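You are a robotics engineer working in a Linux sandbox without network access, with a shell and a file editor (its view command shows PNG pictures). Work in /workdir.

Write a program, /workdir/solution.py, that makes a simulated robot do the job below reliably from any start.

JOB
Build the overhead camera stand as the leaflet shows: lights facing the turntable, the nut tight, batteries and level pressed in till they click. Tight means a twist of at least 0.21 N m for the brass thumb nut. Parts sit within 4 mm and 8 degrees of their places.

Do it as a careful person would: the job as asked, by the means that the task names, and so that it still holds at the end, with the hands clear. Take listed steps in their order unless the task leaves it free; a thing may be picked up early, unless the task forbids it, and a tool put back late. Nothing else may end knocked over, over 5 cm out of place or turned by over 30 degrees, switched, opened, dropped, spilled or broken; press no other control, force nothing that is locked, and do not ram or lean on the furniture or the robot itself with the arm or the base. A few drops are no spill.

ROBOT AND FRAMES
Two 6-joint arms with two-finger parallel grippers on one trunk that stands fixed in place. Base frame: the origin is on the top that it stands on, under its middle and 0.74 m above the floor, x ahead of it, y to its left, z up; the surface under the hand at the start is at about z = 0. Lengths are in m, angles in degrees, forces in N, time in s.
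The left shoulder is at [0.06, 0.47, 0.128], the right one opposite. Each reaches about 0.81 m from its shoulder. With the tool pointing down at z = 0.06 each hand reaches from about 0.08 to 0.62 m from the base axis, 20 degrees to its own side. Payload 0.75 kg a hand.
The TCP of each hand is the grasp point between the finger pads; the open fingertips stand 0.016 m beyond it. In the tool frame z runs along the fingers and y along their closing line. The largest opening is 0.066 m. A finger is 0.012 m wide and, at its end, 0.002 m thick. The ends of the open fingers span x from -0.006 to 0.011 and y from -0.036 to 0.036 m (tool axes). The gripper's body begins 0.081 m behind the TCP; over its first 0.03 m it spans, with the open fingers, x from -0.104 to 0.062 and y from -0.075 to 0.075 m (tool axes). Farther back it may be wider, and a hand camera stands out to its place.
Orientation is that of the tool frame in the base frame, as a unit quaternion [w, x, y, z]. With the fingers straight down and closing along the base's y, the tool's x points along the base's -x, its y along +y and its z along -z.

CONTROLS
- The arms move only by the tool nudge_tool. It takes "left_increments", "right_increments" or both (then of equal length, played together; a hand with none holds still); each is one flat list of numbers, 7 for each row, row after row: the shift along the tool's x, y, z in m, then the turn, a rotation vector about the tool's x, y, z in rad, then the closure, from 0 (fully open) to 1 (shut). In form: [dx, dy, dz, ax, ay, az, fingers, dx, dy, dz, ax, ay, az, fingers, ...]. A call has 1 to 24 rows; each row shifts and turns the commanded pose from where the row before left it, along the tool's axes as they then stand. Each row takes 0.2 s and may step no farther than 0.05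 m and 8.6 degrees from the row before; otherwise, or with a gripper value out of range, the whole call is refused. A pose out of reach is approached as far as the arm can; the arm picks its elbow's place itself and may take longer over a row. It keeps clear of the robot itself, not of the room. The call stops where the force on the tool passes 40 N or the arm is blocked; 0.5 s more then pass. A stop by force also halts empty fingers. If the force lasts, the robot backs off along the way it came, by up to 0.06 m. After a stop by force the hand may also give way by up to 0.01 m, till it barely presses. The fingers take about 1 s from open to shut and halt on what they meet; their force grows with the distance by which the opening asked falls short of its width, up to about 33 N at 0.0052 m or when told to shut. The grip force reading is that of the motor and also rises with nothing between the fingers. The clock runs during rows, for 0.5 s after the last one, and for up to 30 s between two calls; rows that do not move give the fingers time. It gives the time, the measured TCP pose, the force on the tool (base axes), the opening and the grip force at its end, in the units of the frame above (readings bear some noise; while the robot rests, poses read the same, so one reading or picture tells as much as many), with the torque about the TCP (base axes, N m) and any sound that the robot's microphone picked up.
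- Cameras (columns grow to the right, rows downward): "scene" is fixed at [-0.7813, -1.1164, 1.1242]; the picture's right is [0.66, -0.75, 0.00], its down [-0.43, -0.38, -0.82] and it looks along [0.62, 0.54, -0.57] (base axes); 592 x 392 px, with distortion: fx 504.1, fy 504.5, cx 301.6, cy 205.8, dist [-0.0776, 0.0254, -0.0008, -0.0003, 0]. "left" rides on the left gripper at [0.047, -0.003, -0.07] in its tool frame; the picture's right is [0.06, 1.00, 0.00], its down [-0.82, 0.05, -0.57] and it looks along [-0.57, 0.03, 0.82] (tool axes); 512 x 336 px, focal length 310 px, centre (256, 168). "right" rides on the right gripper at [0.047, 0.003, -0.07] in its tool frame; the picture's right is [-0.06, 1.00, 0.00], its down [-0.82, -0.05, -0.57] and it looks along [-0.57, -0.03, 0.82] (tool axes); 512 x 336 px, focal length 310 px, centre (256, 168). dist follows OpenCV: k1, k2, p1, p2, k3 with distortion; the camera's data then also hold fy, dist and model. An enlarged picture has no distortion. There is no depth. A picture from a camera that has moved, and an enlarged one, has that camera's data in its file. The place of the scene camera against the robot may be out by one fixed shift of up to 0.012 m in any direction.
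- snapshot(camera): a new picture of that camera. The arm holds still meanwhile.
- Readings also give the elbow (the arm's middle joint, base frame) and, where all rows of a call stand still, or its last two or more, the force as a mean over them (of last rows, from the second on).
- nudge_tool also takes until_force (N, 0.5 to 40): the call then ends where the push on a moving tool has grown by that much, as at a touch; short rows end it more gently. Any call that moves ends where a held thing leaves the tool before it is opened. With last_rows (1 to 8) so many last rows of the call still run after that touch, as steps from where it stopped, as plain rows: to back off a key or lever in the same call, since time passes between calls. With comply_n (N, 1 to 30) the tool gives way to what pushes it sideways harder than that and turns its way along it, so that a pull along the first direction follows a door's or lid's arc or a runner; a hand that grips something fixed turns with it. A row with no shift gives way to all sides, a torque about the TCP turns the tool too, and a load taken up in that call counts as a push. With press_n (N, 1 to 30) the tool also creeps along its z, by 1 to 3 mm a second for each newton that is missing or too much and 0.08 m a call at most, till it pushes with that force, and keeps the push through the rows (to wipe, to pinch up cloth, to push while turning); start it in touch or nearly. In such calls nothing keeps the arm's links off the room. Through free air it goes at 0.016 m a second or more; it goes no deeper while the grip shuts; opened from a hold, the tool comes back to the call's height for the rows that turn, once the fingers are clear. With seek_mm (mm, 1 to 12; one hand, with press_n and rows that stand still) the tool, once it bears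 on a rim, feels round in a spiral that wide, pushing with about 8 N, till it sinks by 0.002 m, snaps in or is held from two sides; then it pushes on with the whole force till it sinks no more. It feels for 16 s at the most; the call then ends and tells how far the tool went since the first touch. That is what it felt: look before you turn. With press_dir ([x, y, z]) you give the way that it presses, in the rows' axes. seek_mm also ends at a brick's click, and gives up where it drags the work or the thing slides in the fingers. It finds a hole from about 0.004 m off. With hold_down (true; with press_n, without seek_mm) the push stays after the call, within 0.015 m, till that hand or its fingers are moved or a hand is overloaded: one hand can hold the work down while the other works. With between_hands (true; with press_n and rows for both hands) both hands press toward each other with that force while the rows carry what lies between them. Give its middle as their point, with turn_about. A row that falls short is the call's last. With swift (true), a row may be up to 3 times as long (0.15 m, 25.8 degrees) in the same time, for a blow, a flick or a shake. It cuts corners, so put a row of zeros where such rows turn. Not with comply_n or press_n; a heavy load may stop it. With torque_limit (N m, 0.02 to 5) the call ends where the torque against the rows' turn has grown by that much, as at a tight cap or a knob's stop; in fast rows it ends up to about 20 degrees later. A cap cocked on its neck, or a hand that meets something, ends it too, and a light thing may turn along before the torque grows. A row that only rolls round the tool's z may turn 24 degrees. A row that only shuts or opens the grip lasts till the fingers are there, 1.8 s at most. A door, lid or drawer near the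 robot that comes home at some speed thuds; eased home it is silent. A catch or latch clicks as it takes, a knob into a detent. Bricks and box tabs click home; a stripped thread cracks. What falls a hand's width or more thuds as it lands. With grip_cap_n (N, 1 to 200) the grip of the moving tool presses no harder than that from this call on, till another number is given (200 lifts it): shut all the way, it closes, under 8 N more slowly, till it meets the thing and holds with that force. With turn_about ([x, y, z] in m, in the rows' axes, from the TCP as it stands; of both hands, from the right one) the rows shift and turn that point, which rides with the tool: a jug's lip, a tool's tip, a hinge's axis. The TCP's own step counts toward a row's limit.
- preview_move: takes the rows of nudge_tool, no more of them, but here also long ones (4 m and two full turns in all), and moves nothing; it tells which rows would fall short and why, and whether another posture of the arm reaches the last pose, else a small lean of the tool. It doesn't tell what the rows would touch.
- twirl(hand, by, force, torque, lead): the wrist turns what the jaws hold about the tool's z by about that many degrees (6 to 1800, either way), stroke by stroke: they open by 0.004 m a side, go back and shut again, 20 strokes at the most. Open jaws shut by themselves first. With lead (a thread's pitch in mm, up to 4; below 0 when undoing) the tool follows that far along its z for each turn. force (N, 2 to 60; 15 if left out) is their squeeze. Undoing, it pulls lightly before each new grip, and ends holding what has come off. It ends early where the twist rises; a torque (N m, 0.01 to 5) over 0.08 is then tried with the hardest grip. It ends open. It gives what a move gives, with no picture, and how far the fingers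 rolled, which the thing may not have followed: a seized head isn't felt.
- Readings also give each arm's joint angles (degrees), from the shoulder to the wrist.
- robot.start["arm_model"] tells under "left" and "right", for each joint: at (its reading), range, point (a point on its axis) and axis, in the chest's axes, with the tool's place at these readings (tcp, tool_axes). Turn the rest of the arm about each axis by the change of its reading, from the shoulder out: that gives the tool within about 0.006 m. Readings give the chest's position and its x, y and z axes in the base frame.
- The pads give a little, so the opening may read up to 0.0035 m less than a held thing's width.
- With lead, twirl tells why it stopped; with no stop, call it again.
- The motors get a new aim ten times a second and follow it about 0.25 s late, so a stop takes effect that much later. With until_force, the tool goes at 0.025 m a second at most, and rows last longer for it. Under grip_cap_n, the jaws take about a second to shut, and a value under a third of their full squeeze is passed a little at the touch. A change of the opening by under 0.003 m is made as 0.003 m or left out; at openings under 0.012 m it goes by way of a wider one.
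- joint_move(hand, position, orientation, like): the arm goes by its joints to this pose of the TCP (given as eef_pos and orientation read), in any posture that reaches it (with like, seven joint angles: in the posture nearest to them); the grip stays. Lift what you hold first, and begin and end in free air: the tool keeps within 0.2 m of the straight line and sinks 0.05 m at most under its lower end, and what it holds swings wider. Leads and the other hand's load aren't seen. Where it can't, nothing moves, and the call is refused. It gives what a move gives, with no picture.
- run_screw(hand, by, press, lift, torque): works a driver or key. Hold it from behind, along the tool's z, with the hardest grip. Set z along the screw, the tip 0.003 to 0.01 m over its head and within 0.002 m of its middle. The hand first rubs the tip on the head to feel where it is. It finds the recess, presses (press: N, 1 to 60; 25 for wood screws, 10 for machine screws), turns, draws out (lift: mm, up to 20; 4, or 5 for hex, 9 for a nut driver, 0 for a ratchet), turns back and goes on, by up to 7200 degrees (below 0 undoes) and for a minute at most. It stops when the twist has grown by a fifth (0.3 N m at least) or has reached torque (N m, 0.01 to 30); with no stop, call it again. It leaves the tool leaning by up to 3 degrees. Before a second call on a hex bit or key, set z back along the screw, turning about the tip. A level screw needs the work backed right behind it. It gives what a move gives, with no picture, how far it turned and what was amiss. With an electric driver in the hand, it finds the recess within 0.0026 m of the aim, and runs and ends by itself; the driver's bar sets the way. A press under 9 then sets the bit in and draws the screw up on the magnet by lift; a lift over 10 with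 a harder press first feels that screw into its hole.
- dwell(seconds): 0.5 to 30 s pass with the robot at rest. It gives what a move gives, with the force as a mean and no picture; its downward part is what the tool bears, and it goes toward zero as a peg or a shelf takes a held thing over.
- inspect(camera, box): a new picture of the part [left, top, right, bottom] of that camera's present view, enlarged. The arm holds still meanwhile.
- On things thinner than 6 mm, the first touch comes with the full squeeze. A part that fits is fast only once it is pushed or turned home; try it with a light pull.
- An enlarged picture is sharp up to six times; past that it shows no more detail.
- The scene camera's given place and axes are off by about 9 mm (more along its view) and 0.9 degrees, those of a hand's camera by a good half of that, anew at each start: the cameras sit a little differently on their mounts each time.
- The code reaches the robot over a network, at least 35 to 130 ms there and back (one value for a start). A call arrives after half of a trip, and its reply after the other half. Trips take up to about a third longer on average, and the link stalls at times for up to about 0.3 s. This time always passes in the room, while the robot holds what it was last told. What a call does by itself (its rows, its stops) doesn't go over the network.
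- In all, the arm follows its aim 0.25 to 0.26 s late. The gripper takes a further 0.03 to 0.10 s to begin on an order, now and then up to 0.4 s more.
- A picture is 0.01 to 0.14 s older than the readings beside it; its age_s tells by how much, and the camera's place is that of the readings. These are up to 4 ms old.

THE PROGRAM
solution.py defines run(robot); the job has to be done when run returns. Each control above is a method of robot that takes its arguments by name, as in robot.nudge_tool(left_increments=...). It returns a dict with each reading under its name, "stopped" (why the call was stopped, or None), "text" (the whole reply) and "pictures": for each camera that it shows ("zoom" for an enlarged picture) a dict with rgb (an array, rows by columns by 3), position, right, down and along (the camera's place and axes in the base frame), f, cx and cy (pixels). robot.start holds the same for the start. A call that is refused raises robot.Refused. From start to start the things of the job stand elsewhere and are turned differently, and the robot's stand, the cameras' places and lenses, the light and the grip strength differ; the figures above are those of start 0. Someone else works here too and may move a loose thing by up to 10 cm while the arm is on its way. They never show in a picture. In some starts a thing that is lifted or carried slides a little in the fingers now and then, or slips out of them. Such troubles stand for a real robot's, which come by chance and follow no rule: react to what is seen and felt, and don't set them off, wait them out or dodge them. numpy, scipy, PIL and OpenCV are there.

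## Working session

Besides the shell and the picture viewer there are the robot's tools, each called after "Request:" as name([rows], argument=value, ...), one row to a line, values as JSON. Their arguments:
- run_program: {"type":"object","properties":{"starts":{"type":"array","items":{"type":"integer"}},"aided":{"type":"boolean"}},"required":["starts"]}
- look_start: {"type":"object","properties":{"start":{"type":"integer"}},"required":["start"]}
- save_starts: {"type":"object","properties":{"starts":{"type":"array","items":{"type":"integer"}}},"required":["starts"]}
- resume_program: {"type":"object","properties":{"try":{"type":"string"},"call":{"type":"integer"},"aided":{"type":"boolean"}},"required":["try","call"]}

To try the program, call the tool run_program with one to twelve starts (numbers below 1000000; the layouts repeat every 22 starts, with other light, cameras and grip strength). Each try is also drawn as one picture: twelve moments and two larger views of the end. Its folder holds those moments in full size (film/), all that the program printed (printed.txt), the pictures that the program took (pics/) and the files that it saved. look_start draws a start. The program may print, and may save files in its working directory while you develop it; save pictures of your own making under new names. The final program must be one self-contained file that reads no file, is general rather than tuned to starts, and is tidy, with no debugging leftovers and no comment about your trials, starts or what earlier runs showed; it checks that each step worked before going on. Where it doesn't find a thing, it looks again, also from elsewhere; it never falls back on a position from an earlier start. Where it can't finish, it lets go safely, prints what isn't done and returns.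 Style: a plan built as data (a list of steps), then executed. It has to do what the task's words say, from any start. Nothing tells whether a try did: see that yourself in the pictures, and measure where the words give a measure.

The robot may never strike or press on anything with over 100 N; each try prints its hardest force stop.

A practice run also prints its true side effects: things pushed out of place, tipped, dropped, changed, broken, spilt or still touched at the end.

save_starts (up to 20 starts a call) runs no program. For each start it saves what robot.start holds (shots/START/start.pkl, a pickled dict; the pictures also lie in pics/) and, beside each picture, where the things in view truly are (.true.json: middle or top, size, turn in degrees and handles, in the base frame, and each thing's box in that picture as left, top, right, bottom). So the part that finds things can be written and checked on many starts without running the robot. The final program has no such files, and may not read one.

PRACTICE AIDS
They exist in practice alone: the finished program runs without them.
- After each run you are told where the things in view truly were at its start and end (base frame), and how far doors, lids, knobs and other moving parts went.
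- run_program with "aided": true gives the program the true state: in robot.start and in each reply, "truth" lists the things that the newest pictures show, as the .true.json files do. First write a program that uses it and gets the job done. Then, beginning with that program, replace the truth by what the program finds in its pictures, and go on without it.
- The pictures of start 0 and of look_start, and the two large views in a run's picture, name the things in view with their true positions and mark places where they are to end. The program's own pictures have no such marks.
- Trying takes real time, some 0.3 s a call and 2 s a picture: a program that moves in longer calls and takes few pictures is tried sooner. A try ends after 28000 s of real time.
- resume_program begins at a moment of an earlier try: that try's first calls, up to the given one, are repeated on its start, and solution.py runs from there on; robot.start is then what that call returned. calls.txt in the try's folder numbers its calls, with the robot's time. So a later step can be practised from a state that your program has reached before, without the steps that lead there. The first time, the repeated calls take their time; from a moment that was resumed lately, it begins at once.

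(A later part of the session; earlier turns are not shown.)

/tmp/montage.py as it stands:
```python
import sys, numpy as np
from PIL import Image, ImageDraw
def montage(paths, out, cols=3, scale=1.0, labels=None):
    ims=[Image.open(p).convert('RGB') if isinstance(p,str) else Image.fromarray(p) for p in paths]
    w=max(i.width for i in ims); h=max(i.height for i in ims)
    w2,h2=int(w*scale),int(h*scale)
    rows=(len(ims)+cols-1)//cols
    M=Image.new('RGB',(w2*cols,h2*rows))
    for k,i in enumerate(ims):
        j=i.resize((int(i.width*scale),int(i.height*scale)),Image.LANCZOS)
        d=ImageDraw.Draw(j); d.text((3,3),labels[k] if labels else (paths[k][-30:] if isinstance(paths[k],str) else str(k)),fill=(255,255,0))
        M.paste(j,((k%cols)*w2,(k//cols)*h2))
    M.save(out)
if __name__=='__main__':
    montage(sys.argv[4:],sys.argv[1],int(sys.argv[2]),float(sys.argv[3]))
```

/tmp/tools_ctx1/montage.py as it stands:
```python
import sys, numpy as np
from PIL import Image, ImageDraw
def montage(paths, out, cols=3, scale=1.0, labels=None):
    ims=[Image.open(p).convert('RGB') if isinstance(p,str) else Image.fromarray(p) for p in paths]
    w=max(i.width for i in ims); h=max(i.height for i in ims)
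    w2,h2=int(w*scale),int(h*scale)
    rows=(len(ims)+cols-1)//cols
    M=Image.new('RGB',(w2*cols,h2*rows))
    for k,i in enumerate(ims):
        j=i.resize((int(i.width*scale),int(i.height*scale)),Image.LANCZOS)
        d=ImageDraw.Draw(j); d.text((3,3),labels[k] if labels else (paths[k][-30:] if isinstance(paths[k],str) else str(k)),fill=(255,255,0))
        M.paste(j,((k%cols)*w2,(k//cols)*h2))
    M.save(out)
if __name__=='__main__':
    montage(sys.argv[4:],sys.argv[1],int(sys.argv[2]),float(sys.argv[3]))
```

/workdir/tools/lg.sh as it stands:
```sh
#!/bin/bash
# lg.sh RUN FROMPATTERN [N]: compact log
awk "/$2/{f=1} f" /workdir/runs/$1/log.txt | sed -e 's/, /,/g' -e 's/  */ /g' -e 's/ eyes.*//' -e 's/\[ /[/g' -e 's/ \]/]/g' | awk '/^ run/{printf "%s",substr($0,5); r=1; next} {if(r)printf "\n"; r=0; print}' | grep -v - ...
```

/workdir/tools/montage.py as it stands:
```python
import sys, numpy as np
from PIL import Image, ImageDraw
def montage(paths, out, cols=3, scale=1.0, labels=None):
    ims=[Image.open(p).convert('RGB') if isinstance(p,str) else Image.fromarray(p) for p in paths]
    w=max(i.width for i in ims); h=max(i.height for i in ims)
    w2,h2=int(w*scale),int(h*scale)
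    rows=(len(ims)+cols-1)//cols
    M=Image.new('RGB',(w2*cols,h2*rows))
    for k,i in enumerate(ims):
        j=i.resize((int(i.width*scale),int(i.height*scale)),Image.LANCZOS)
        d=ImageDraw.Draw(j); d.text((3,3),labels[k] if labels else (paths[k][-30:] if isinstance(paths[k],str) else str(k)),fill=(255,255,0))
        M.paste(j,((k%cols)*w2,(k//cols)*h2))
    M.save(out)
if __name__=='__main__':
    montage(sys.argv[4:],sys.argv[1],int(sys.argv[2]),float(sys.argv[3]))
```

Request:
run_program(starts=[1,2,3], aided=true)

```text
start 1: the program crashed; ended at 13 s after 9 calls; force stops 0; side effects: none; picture: runs/014_start1/film.png
truly, at the start (base frame, m): stand base middle [0.249, -0.118, 0.031], turned -158.0 degrees; turntable middle [0.4, -0.369, 0.014], turned 47.0 degrees; camera column middle [0.352, 0.288, 0.1], turned -88.0 degrees; camera arm middle [0.131, 0.128, 0.009], turned 157.0 degrees; small camera middle [0.474, -0.198, 0.025], turned -92.0 degrees; light post middle [0.297, 0.287, 0.046], turned -88.0 degrees; panel light middle [0.183, 0.306, 0.025], turned -79.0 degrees; daylight diffuser middle [0.29, -0.54, 0.038], turned -87.0 degrees; light post middle [0.407, 0.29, 0.046], turned -88.0 degrees; panel light middle [0.385, 0.157, 0.025], turned -109.0 degrees; daylight diffuser middle [0.334, -0.538, 0.038], turned -87.0 degrees; white bounce card middle [0.378, -0.536, 0.049], turned -87.0 degrees; black bounce card middle [0.422, -0.533, 0.049], turned -87.0 degrees; brass thumb nut middle [0.464, -0.106, 0.008], turned 79.0 degrees; bubble level middle [0.295, -0.38, 0.008], turned -109.0 degrees; light battery middle [0.254, 0.189, 0.007], turned 164.0 degrees
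truly, at the end (base frame, m): stand base middle [0.249, -0.118, 0.031], turned -158.0 degrees; turntable middle [0.4, -0.369, 0.014], turned 47.0 degrees; camera column middle [0.352, 0.288, 0.1], turned -88.0 degrees; camera arm middle [0.131, 0.128, 0.009], turned 157.0 degrees; light post middle [0.297, 0.287, 0.046], turned -88.0 degrees; panel light middle [0.183, 0.306, 0.025], turned -79.0 degrees; daylight diffuser middle [0.29, -0.54, 0.038], turned -87.0 degrees; light post middle [0.407, 0.29, 0.046], turned -88.0 degrees; panel light middle [0.385, 0.157, 0.025], turned -109.0 degrees; daylight diffuser middle [0.334, -0.538, 0.038], turned -87.0 degrees; white bounce card middle [0.378, -0.536, 0.049], turned -87.0 degrees; black bounce card middle [0.422, -0.533, 0.049], turned -87.0 degrees; bubble level middle [0.295, -0.38, 0.008], turned -109.0 degrees; light battery middle [0.254, 0.189, 0.007], turned 164.0 degrees; light battery middle [0.284, 0.418, 0.007], turned -77.0 degrees; card block middle [0.356, -0.537, 0.014], turned -87.0 degrees
Traceback (most recent call last):
  File "solution.py", line 6, in run
    spy=Spy(robot); cell=truth_start(spy); done={'base':cell.base}
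                         ~~~~~~~~~~~^^^^^
  File "/workdir/tools/harness.py", line 61, in truth_start
    arm.move([np.array([w,-38,100,0,72,r])]); arm.learn(.4); pics.append(cell.shoot(arm)); SV.append((arm.hand,arm.motors,pics[-1].rgb,pics[-1].f,pics[-1].centre))
    ~~~~~~~~^^^^^^^^^^^^^^^^^^^^^^^^^^^^^^^^
  File "/workdir/src/f_arm.py", line 108, in move
    raise Trouble(f"the {self.hand} arm was stopped ({stopped})")
core.Trouble: the left arm was stopped (stopped in row 3 (left hand): the arm was blocked (upper arm on something outside); the commanded pose is now the measured one)

start 2: the program ran to its end; ended at 480 s after 224 calls; force stops 0; side effects: none; picture: runs/014_start2/film.png
truly, at the start (base frame, m): stand base middle [0.272, -0.015, 0.031], turned -92.0 degrees; turntable middle [0.276, -0.27, 0.014], turned 178.0 degrees; camera column middle [0.361, 0.435, 0.1], turned -95.0 degrees; camera arm middle [0.298, 0.195, 0.009], turned -90.0 degrees; small camera middle [0.422, -0.426, 0.025], turned 78.0 degrees; light post middle [0.307, 0.44, 0.046], turned -95.0 degrees; panel light middle [0.29, 0.322, 0.025], turned 179.0 degrees; daylight diffuser middle [0.224, -0.391, 0.038], turned -87.0 degrees; light post middle [0.416, 0.43, 0.046], turned -95.0 degrees; panel light middle [0.147, 0.246, 0.025], turned -56.0 degrees; daylight diffuser middle [0.268, -0.388, 0.038], turned -87.0 degrees; white bounce card middle [0.312, -0.386, 0.049], turned -87.0 degrees; black bounce card middle [0.355, -0.384, 0.049], turned -87.0 degrees; brass thumb nut middle [0.266, -0.497, 0.008], turned -137.0 degrees; bubble level middle [0.37, -0.255, 0.008], turned -17.0 degrees; light battery middle [0.39, 0.306, 0.007],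 turned 79.0 degrees
truly, at the end (base frame, m): stand base middle [0.272, -0.015, 0.031], turned -92.0 degrees; turntable middle [0.276, -0.27, 0.014], turned 178.0 degrees; camera column middle [0.361, 0.435, 0.1], turned -95.0 degrees; camera arm middle [0.298, 0.195, 0.009], turned -90.0 degrees; small camera middle [0.422, -0.426, 0.025], turned 78.0 degrees; light post middle [0.248, 0.11, 0.051], turned 178.0 degrees; panel light middle [0.29, 0.322, 0.025], turned 179.0 degrees; light post middle [0.416, 0.43, 0.046], turned -95.0 degrees; panel light middle [0.248, 0.117, 0.1], turned -2.0 degrees; daylight diffuser middle [0.248, 0.094, 0.113], turned 178.0 degrees; white bounce card middle [0.312, -0.386, 0.049], turned -87.0 degrees; black bounce card middle [0.356, -0.384, 0.049], turned -87.0 degrees; brass thumb nut middle [0.266, -0.497, 0.008], turned -137.0 degrees; bubble level middle [0.37, -0.255, 0.008], turned -17.0 degrees; light battery middle [0.39, 0.306, 0.007], turned 79.0 degrees; light battery middle [0.551, 0.216, 0.007], turned 116.0 degrees

start 3: the program ran to its end; ended at 595 s after 271 calls; force stops 0; side effects: none; picture: runs/014_start3/film.png
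truly, at the start (base frame, m): stand base middle [0.258, -0.057, 0.031], turned 19.0 degrees; turntable middle [0.179, -0.339, 0.014], turned -14.0 degrees; camera column middle [0.278, 0.339, 0.1], turned -95.0 degrees; camera arm middle [0.338, 0.17, 0.009], turned -86.0 degrees; small camera middle [0.311, -0.509, 0.025], turned 61.0 degrees; light post middle [0.223, 0.344, 0.046], turned -95.0 degrees; panel light middle [0.354, 0.427, 0.025], turned -85.0 degrees; daylight diffuser middle [0.308, -0.404, 0.038], turned -92.0 degrees; light post middle [0.332, 0.334, 0.046], turned -95.0 degrees; panel light middle [0.573, 0.234, 0.025], turned 0.0 degrees; daylight diffuser middle [0.352, -0.406, 0.038], turned -92.0 degrees; white bounce card middle [0.396, -0.407, 0.049], turned -92.0 degrees; black bounce card middle [0.439, -0.409, 0.049], turned -92.0 degrees; brass thumb nut middle [0.349, -0.288, 0.008], turned 166.0 degrees; bubble level middle [0.533, -0.307, 0.008], turned 126.0 degrees; light battery middle [0.473, 0.142, 0.007], turned -178.0 degrees
truly, at the end (base frame, m): stand base middle [0.258, -0.057, 0.031], turned 19.0 degrees; turntable middle [0.179, -0.339, 0.014], turned -14.0 degrees; camera column middle [0.278, 0.339, 0.1], turned -95.0 degrees; camera arm middle [0.338, 0.17, 0.009], turned -86.0 degrees; small camera middle [0.311, -0.509, 0.025], turned 61.0 degrees; panel light middle [0.354, 0.427, 0.025], turned -85.0 degrees; daylight diffuser middle [0.157, -0.12, 0.115], turned 109.0 degrees; panel light middle [0.139, -0.127, 0.1], turned 109.0 degrees; daylight diffuser middle [0.351, -0.406, 0.038], turned -93.0 degrees; white bounce card middle [0.395, -0.408, 0.049], turned -93.0 degrees; black bounce card middle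 [0.439, -0.41, 0.049], turned -93.0 degrees; brass thumb nut middle [0.349, -0.288, 0.008], turned 166.0 degrees; bubble level middle [0.533, -0.307, 0.008], turned 126.0 degrees; light battery middle [0.473, 0.142, 0.007], turned -178.0 degrees; light battery middle [0.122, -0.134, 0.121], turned -71.0 degrees; card block middle [0.373, -0.407, 0.014], turned -93.0 degrees
```

```bash
cd /workdir; tools/lg.sh 014_start2 "## left diff" 140 ; echo; tools/lg.sh 014_start3 "## left diff" 140; cat runs/014_start1/calls.txt; cat runs/014_start1/log.txt | cut -c1-300
```

```text
## left diffuser 286.8
 take daylight diffuser right to air tilt 45 pad [-15. 0. 56.] call 140
 see 11 1.0s card 0.94/423 d[-1.1,-0.8,-0.5,0.3,0.6,0.4] diffuser 0.77/334 d[-0.9,-0.2,-0.3,-0.0,0.7,0.0] rack 0.82/501 d[-2.9,1.1,-0.0,-0.0,-0.2,1.2] diffuser 0.78/398 d[-1.1,0.3,-0.3,-0.1,1.0,-1.4]
 [-0.9 1.3 0.4]
 see 12 0.9s card 0.97/200 d[0.2,-0.1,0.0,-0.5,0.1,0.1] diffuser 0.96/224 d[-0.7,0.2,-0.2,0.1,-0.1,0.1] rack 0.81/454 d[0.7,-0.1,0.0,0.1,0.0,0.1] diffuser 0.80/237 d[-0.2,0.1,-0.1,-0.4,-0.4,-0.2]
 [-0. 1.1 0.4]
 took gap 2.3
 take daylight diffuser left to seat tilt 31 pad [0. 0. 56.] call 151
 see 13 0.3s diffuser 0.63/327 d[0.2,-0.2,-1.5,-0.1,-1.1,-0.4]
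 [3. 0.5 -1.9] [0. -0.1 -0.7]
 see 14 0.3s diffuser 0.91/234 d[0.5,0.2,-6.7,-0.1,4.4,0.8]
 [0.2 0.1 -0.8]
 took gap 2.3
 [-1.2 -2.3 0.5] [-0.6 0.3 -0.3]
 see 15 2.8s post 0.93/77 d[-0.2,-0.0,0.0,-0.1,-0.1,1.2] base 0.91/1759 d[-0.6,-0.3,-0.0,0.0,-0.0,-0.1] diffuser 0.63/1327 d[-2.9,-0.7,5.1,-0.9,4.2,0.4] light 0.82/2498 d[-0.1,-0.1,-0.0,-0.5,0.1,-0.4]
 look call 172 off [-4. -0.8 56.2 -1.2 4.1 -0.] F [-0.1,0.1,0.7] gap 2.3
 [1.1 0.2 -0.7] [0.1 1.1 0.] [0.5 -0.3 0.]
 see 16 2.9s post 0.93/141 d[0.2,-0.2,0.1,0.0,0.1,-0.8] base 0.93/1705 d[0.1,-0.3,0.0,0.0,-0.0,0.0] diffuser 0.59/1320 d[0.7,-0.2,-1.6,-0.3,-0.2,0.0] light 0.80/2610 d[-0.1,-0.1,0.1,0.1,-0.5,0.9]
 look call 180 off [1.1 0.4 47.6 0. -0.5 -0.2] F [-0.1,-0.1,1.3] gap 2.3
 [-1.8 0.1 -0.9] [-0.1 -0.8 -0.1] [-0.2 -0.1 0.1]
 see 17 2.9s post 0.84/110 d[0.1,0.2,-0.2,-0.3,-0.0,0.3] base 0.91/1829 d[-0.2,0.3,0.0,-0.0,0.0,-0.0] diffuser 0.67/1216 d[-1.0,0.1,-1.7,-0.2,-0.9,-0.4] light 0.80/2601 d[0.3,-0.1,-0.2,-0.2,-0.0,-0.3]
 look call 187 off [-1.2 0.9 48.8 0.1 -0.9 -0.4] F [-0.6,0.2,0.6] gap 2.3
 [0.7 0.4 0.8] [0.2 -0.4 -0.6]
 [-0.1 -0.1 -0.4]
 see 18 3.5s post 0.87/54 d[0.0,0.1,-0.1,-0.1,-0.0,0.2] base 0.90/1850 d[0.4,-0.3,-0.0,0.0,0.0,0.0] diffuser 0.78/1264 d[1.1,0.5,6.5,0.8,-0.1,0.1] light 0.80/2567 d[-0.1,-0.1,-0.1,0.1,0.4,-0.2]
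 look call 194 off [0.9 1.2 42.4 0.8 0.2 0.] F [0.3,0.6,1.8] gap 2.3
 wiggle call 200 off [3. -3.3 5.5 -0.6 -0.6 -0.6] F [0.1,-4.7,6.1] gap 2.6
 wiggle call 202 off [2.7 -3.1 5.4 -0.7 -0.8 -0.6] F [0.2,-4.5,6.8] gap 2.6
 lower call 202 off [2.7 -3.1 5.4 -0.7 -0.8 -0.6] F [0.2,-4.5,6.8] gap 2.6
 see 19 2.8s post 0.89/77 d[-0.1,0.1,0.0,-0.0,-0.0,-0.4] base 0.92/1724 d[-0.5,0.5,0.0,-0.0,-0.0,-0.0] diffuser 0.92/998 d[0.5,0.9,-1.8,2.1,-0.3,-0.3] light 0.84/2883 d[-0.1,0.2,0.0,-0.2,-0.1,0.2]
 look call 208 off [0.5 0.9 0.9 2.1 -0.3 -0.3] F [0.1,0.3,-3.6] gap 14.5
 SEATED True
== checkpoint left_diffuser call 208 t 443.2
## left battery 443.2
 take light battery left to seat tilt 30 pad [0. 2. 44.] call 208
 see 20 0.2s battery 0.91/355 d[1.8,-0.1,-3.1,0.0,-0.2,0.0]
 [1.4 0.2 -3.7] [0. 0.5 0.8]
 see 21 0.2s battery 0.97/305 d[-1.1,-0.0,0.3,0.0,0.2,0.0]
 [1.9 -0.4 2.6] [1.7 -0.8 2.4] [2.1 -1.1 2.4]
Traceback (most recent call last):
core.Trouble: the fingers didn't close on the light battery


## left diffuser 373.7
 take daylight diffuser right to seat tilt 0 pad [0. 0. 56.] call 170
 see 16 0.9s diffuser 0.85/374 d[-0.2,-0.3,-0.1,0.9,-0.1,-0.7] diffuser 0.76/386 d[-0.0,-0.8,-0.1,0.2,-0.2,-0.8] rack 0.74/838 d[-0.9,6.7,-0.0,-0.2,0.1,0.4]
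 [-0.3 -0.8 0.1]
 see 17 0.9s diffuser 0.90/270 d[-0.0,0.2,-0.1,0.4,0.1,0.2] diffuser 0.82/309 d[0.9,-0.4,-0.1,-0.5,-0.5,-0.0] rack 0.83/704 d[0.2,-0.0,0.0,-0.1,-0.0,-0.2]
 [-0.7 0. 0.2]
 took gap 2.3
 [-0.3 1.3 -1.2]
 see 18 2.7s post 0.92/50 d[-0.1,-0.2,0.3,0.2,-0.1,-0.4] diffuser 0.84/1327 d[-1.0,-0.4,0.1,-0.1,-0.2,-0.1] base 0.92/1215 d[-0.3,0.4,-0.1,-0.0,-0.0,0.1] light 0.81/2571 d[-0.1,-0.3,0.2,-0.6,0.1,0.7]
 look call 186 off [-0.5 -1.2 51.3 -0.4 0.3 -0.8] F [-0.1,0.3,1.3] gap 2.3
 [-0.3 0.9 0.] [-0.4 0.2 -0.7] [0.8 0.2 -0.] [0.3 -0.1 0.5]
 [0.5 -0. 0.]
 see 19 3.1s post 0.87/81 d[-0.1,0.4,0.0,-0.0,0.2,0.2] diffuser 0.84/1132 d[-0.7,-0.0,-1.3,0.2,0.8,0.3] base 0.92/1238 d[-0.0,-0.2,0.0,0.0,0.0,-0.0] light 0.82/2442 d[0.2,0.1,0.0,0.0,-0.1,-0.2]
 look call 195 off [-0.6 -0.1 37.3 0.5 0.6 -0.] F [-0.6,0.7,2.0] gap 2.3
 lower call 201 off [0.9 -2.3 0.6 -0.5 -0.5 -0.2] F [1.7,1.9,11.3] gap 2.3
 see 20 2.5s post 0.82/139 d[0.2,-0.1,-0.1,0.0,0.0,-0.5] diffuser 0.84/994 d[-0.4,-0.6,0.2,0.1,0.1,0.3] base 0.94/1005 d[-0.1,-0.1,0.0,-0.0,0.0,0.1] light 0.85/2359 d[-0.1,0.0,-0.1,0.1,-0.1,-0.1]
 look call 207 off [-0.4 -0.6 0.5 0.1 0.1 0.3] F [-0.5,1.2,-1.9] gap 14.4
 SEATED True
== checkpoint left_diffuser call 207 t 452.4
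## left battery 452.4
 take light battery left to table tilt 45 pad [0. 2. 45.] call 207
 see 21 0.3s battery 0.93/561 d[3.3,-0.1,2.0,-0.0,-0.2,-0.1]
 [2.7 1.5 -0.6] [-0.4 0.5 -0.2]
 see 22 0.3s battery 0.99/375 d[0.2,0.1,0.0,0.2,-0.1,-0.1]
 [0.6 0. 0.1]
 took gap 28.9
 see 23 0.4s battery 0.95/418 d[-0.1,0.4,1.0,-0.3,0.3,0.1]
 [-2.5 -0.7 -0.1] [-0.9 -0.3 0.5]
 [-0.8 -0.3 -0.2]
 see 24 0.3s battery 0.97/525 d[-0.1,-0.0,-0.1,-0.1,-0.1,0.2]
 take light battery right to seat tilt 15 pad [-0. -1. 45.] call 226
 see 25 0.3s battery 0.92/411 d[0.3,0.3,-0.1,-0.0,0.0,-0.2]
 [-2.3 -0.9 -3.5] [0.2 0.1 -0.4]
 see 26 0.3s battery 0.91/315 d[-0.1,0.1,-0.0,-0.1,-0.1,0.4]
 [-0.4 1.2 1.6]
 took gap 28.9
 [0.6 0.9 2.3] [-0.1 0.7 0.7]
 see 27 3.3s battery 0.83/1181 d[0.1,0.6,2.1,0.3,-0.4,-0.3] base 0.91/1108 d[0.4,-0.0,-0.0,-0.0,0.0,-0.2] light 0.80/2477 d[0.1,-0.2,-0.3,0.2,-0.3,0.0] post 0.92/34 d[0.0,-0.1,-0.3,-0.1,0.1,0.2] diffuser 0.88/8
 look call 247 off [-1.2 0.8 40.4 0.2 -0.9 -0.1] F [0.1,1.1,1.8] gap 28.9
 [0.3 -1.5 0.] [0. 0.9 -0.6] [0.6 0.2 0.4] [-0.5 0.3 -0.4] [-0.9 0.2 0.3]
 [-0.9 0.6 0.3]
 see 28 3.1s battery 0.76/1127 d[0.1,0.0,1.0,0.1,0.3,-0.0] base 0.94/1134 d[0.3,-0.3,0.0,0.0,0.0,0.0] light 0.84/2544 d[-0.1,-0.1,0.3,-0.2,0.2,-0.1] post 0.91/120 d[-0.1,0.1,0.3,-0.1,-0.1,0.0] diffuser 0.58/685
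 look call 257 off [0.3 0.4 25.1 -0.1 0.6 0.1] F [-0.8,0.6,1.6] gap 28.9
 wiggle call 260 off [3.1 -0.6 15.2 -0.5 -0.5 0.7] F [-1.0,-4.6,3.7] gap 28.9
 lower call 260 off [3.1 -0.6 15.2 -0.5 -0.5 0.7] F [-1.0,-4.6,3.7] gap 28.9
== checkpoint battery_low call 260 t 576.8
 press 10 [4.49 -1.81 14.8 -0.81 -0.96 0.54] [-1.1,-4.8,11.4] t: 579.8|right joints allow a turn about the tool's z of: [280.0,-60.0]
 press 18 [5.94 -2.71 14.06 -1.22 -1.48 0.5] [-3.2,-5.2,19.7] t: 582.9|right joints allow a turn about the tool's z of: [280.0,-60.0]
 press 26 [8.89 -3.62 12.7 -1.81 -2.29 0.75] [-2.9,-7.1,26.9] t: 585.9|right joints allow a turn about the tool's z of: [280.0,-60.0]
 still [8.89 -3.62 12.6 -1.81 -2.29 0.75] [-3.7,-7.3,27.3]
 still [8.93 -3.83 12.51 -1.92 -2.27 0.75] [-5.2,-6.7,25.7]
 see 29 2.9s battery 0.92/822 d[-0.1,-1.7,7.6,-2.3,-1.6,-0.1] base 0.58/1152 d[-1.7,0.5,0.0,-0.0,-0.0,0.1] light 0.59/2536 d[-0.2,0.7,-0.4,1.7,0.7,-0.4] post 0.25/123 d[0.3,0.2,-0.4,-0.1,-0.2,-0.0] diffuser 0.4
 look call 271 off [-0.1 -1.7 13.8 -2.3 -1.6 -0.1] F [-0.4,-0.1,-2.2] gap 41.3
 SEATED False
1 1.2 s nudge_tool
2 2.9 s joint_move
3 4.1 s nudge_tool
4 6.0 s joint_move
5 10.6 s nudge_tool
6 10.7 s snapshot
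7 12.0 s nudge_tool
8 12.1 s snapshot
9 13.2 s nudge_tool
   ! 9 nudge_tool stopped in row 3 (left hand): the arm was blocked (upper arm on something outside); the commanded pose is now the measured one left joints allow a turn about the tool's z of: [340.0, 0.0]|the left upper arm leant on something, up to 26 N|stops so far: 1|stopped in row 3 (left hand)
```

View /workdir/runs/014_start1/film.png

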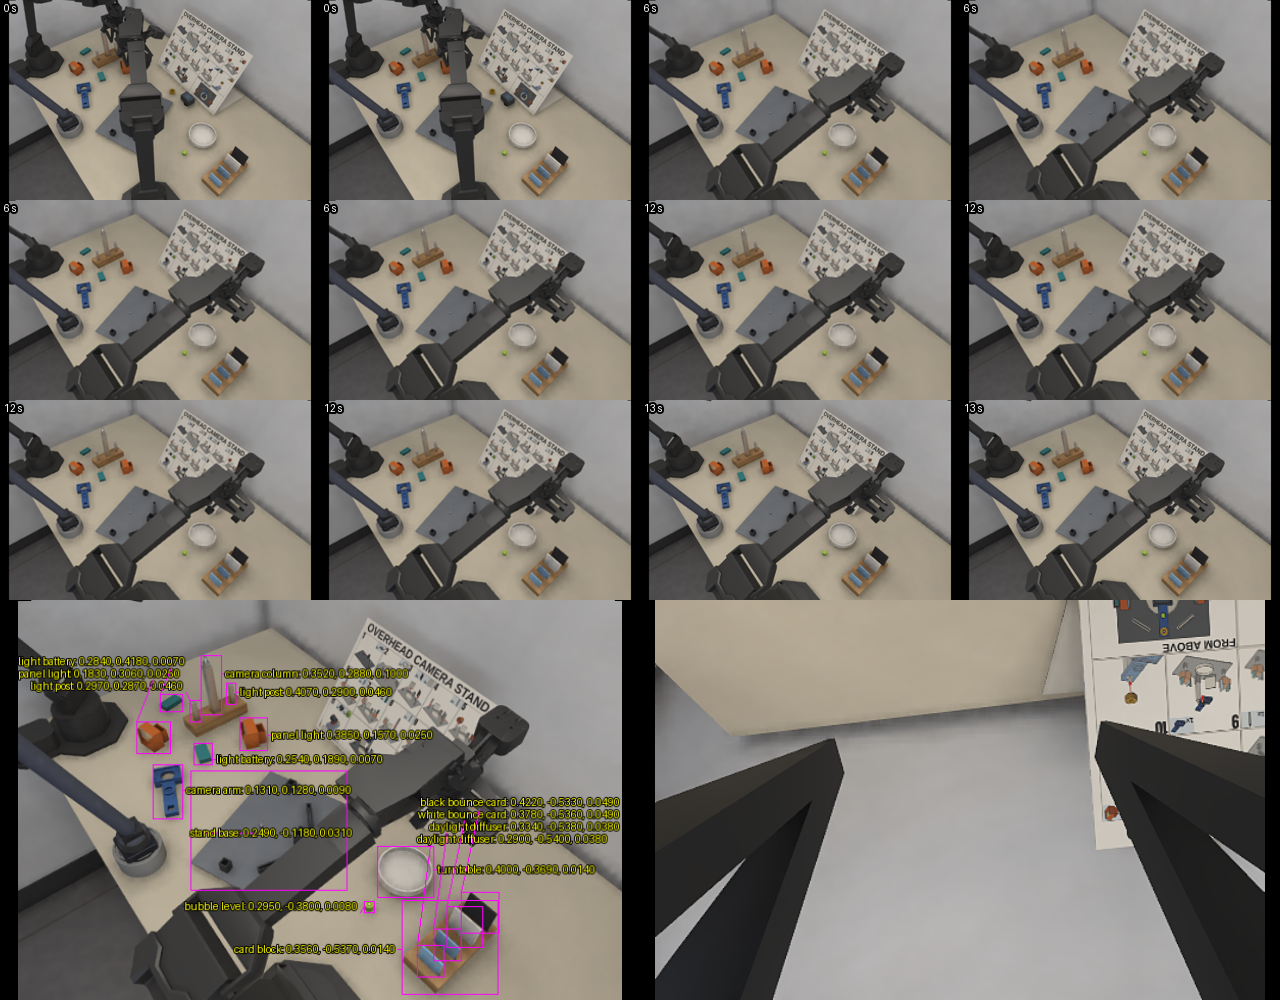

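View /workdir/runs/014_start3/see029.jpg

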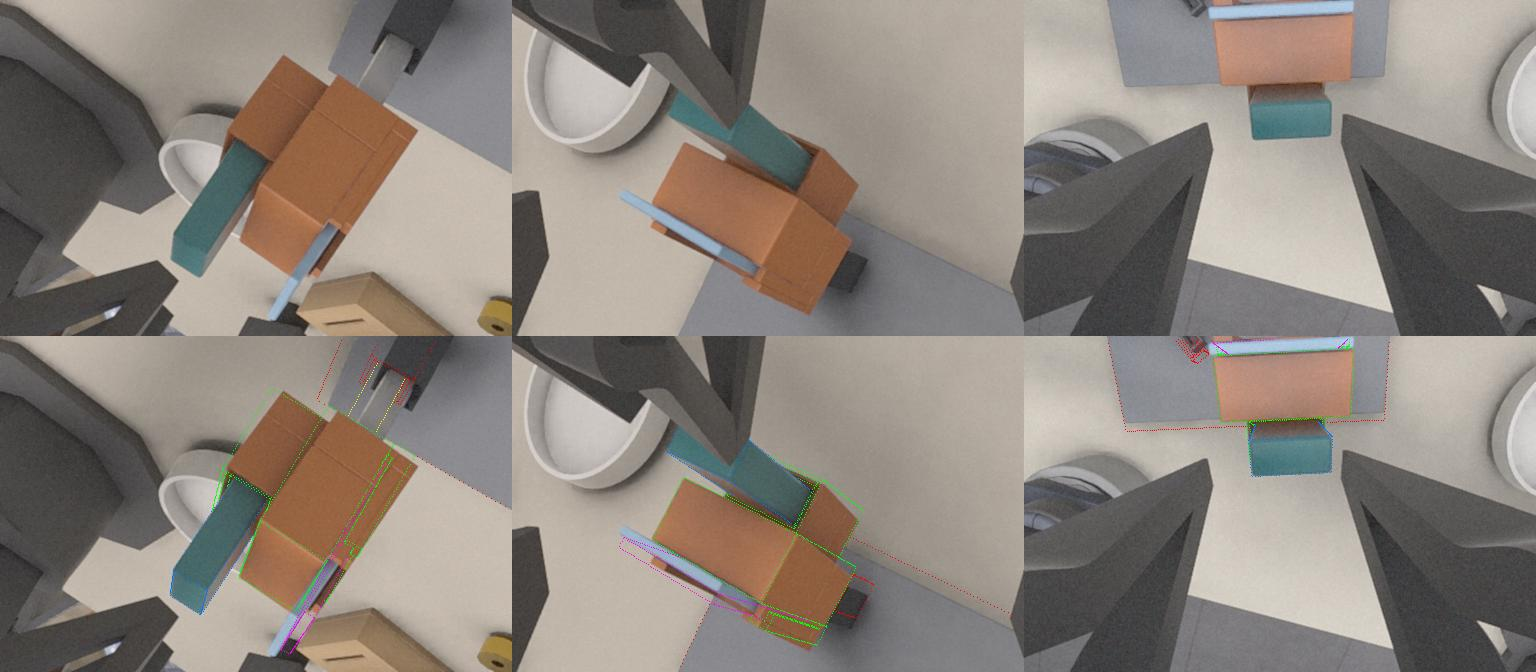

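```bash
cd /workdir; ls pics | head -80; ls runs/00[1-4]*/pics | head -60
```

```text
id.png
m1.png
m2.png
runs/002_start1/pics:
000_left.json
000_left.png
000_right.json
000_right.png
000_scene.json
000_scene.png

runs/003_start11/pics:
000_left.json
000_left.png
000_right.json
000_right.png
000_scene.json
000_scene.png
001_zoom.json
001_zoom.png
002_zoom.json
002_zoom.png
003_zoom.json
003_zoom.png
004_zoom.json
004_zoom.png
005_zoom.json
005_zoom.png
006_zoom.json
006_zoom.png
007_zoom.json
007_zoom.png
008_zoom.json
008_zoom.png
009_zoom.json
009_zoom.png
010_zoom.json
010_zoom.png

runs/004_start4/pics:
000_left.json
000_left.png
000_right.json
000_right.png
000_scene.json
000_scene.png
```

```bash
cd /workdir; python tools/montage.py pics/m1.png 4 0.75 runs/003_start11/pics/00[1-9]_zoom.png runs/003_start11/pics/010_zoom.png; ls runs/00[5-8]*/pics | wc -l
```

```text
643
```

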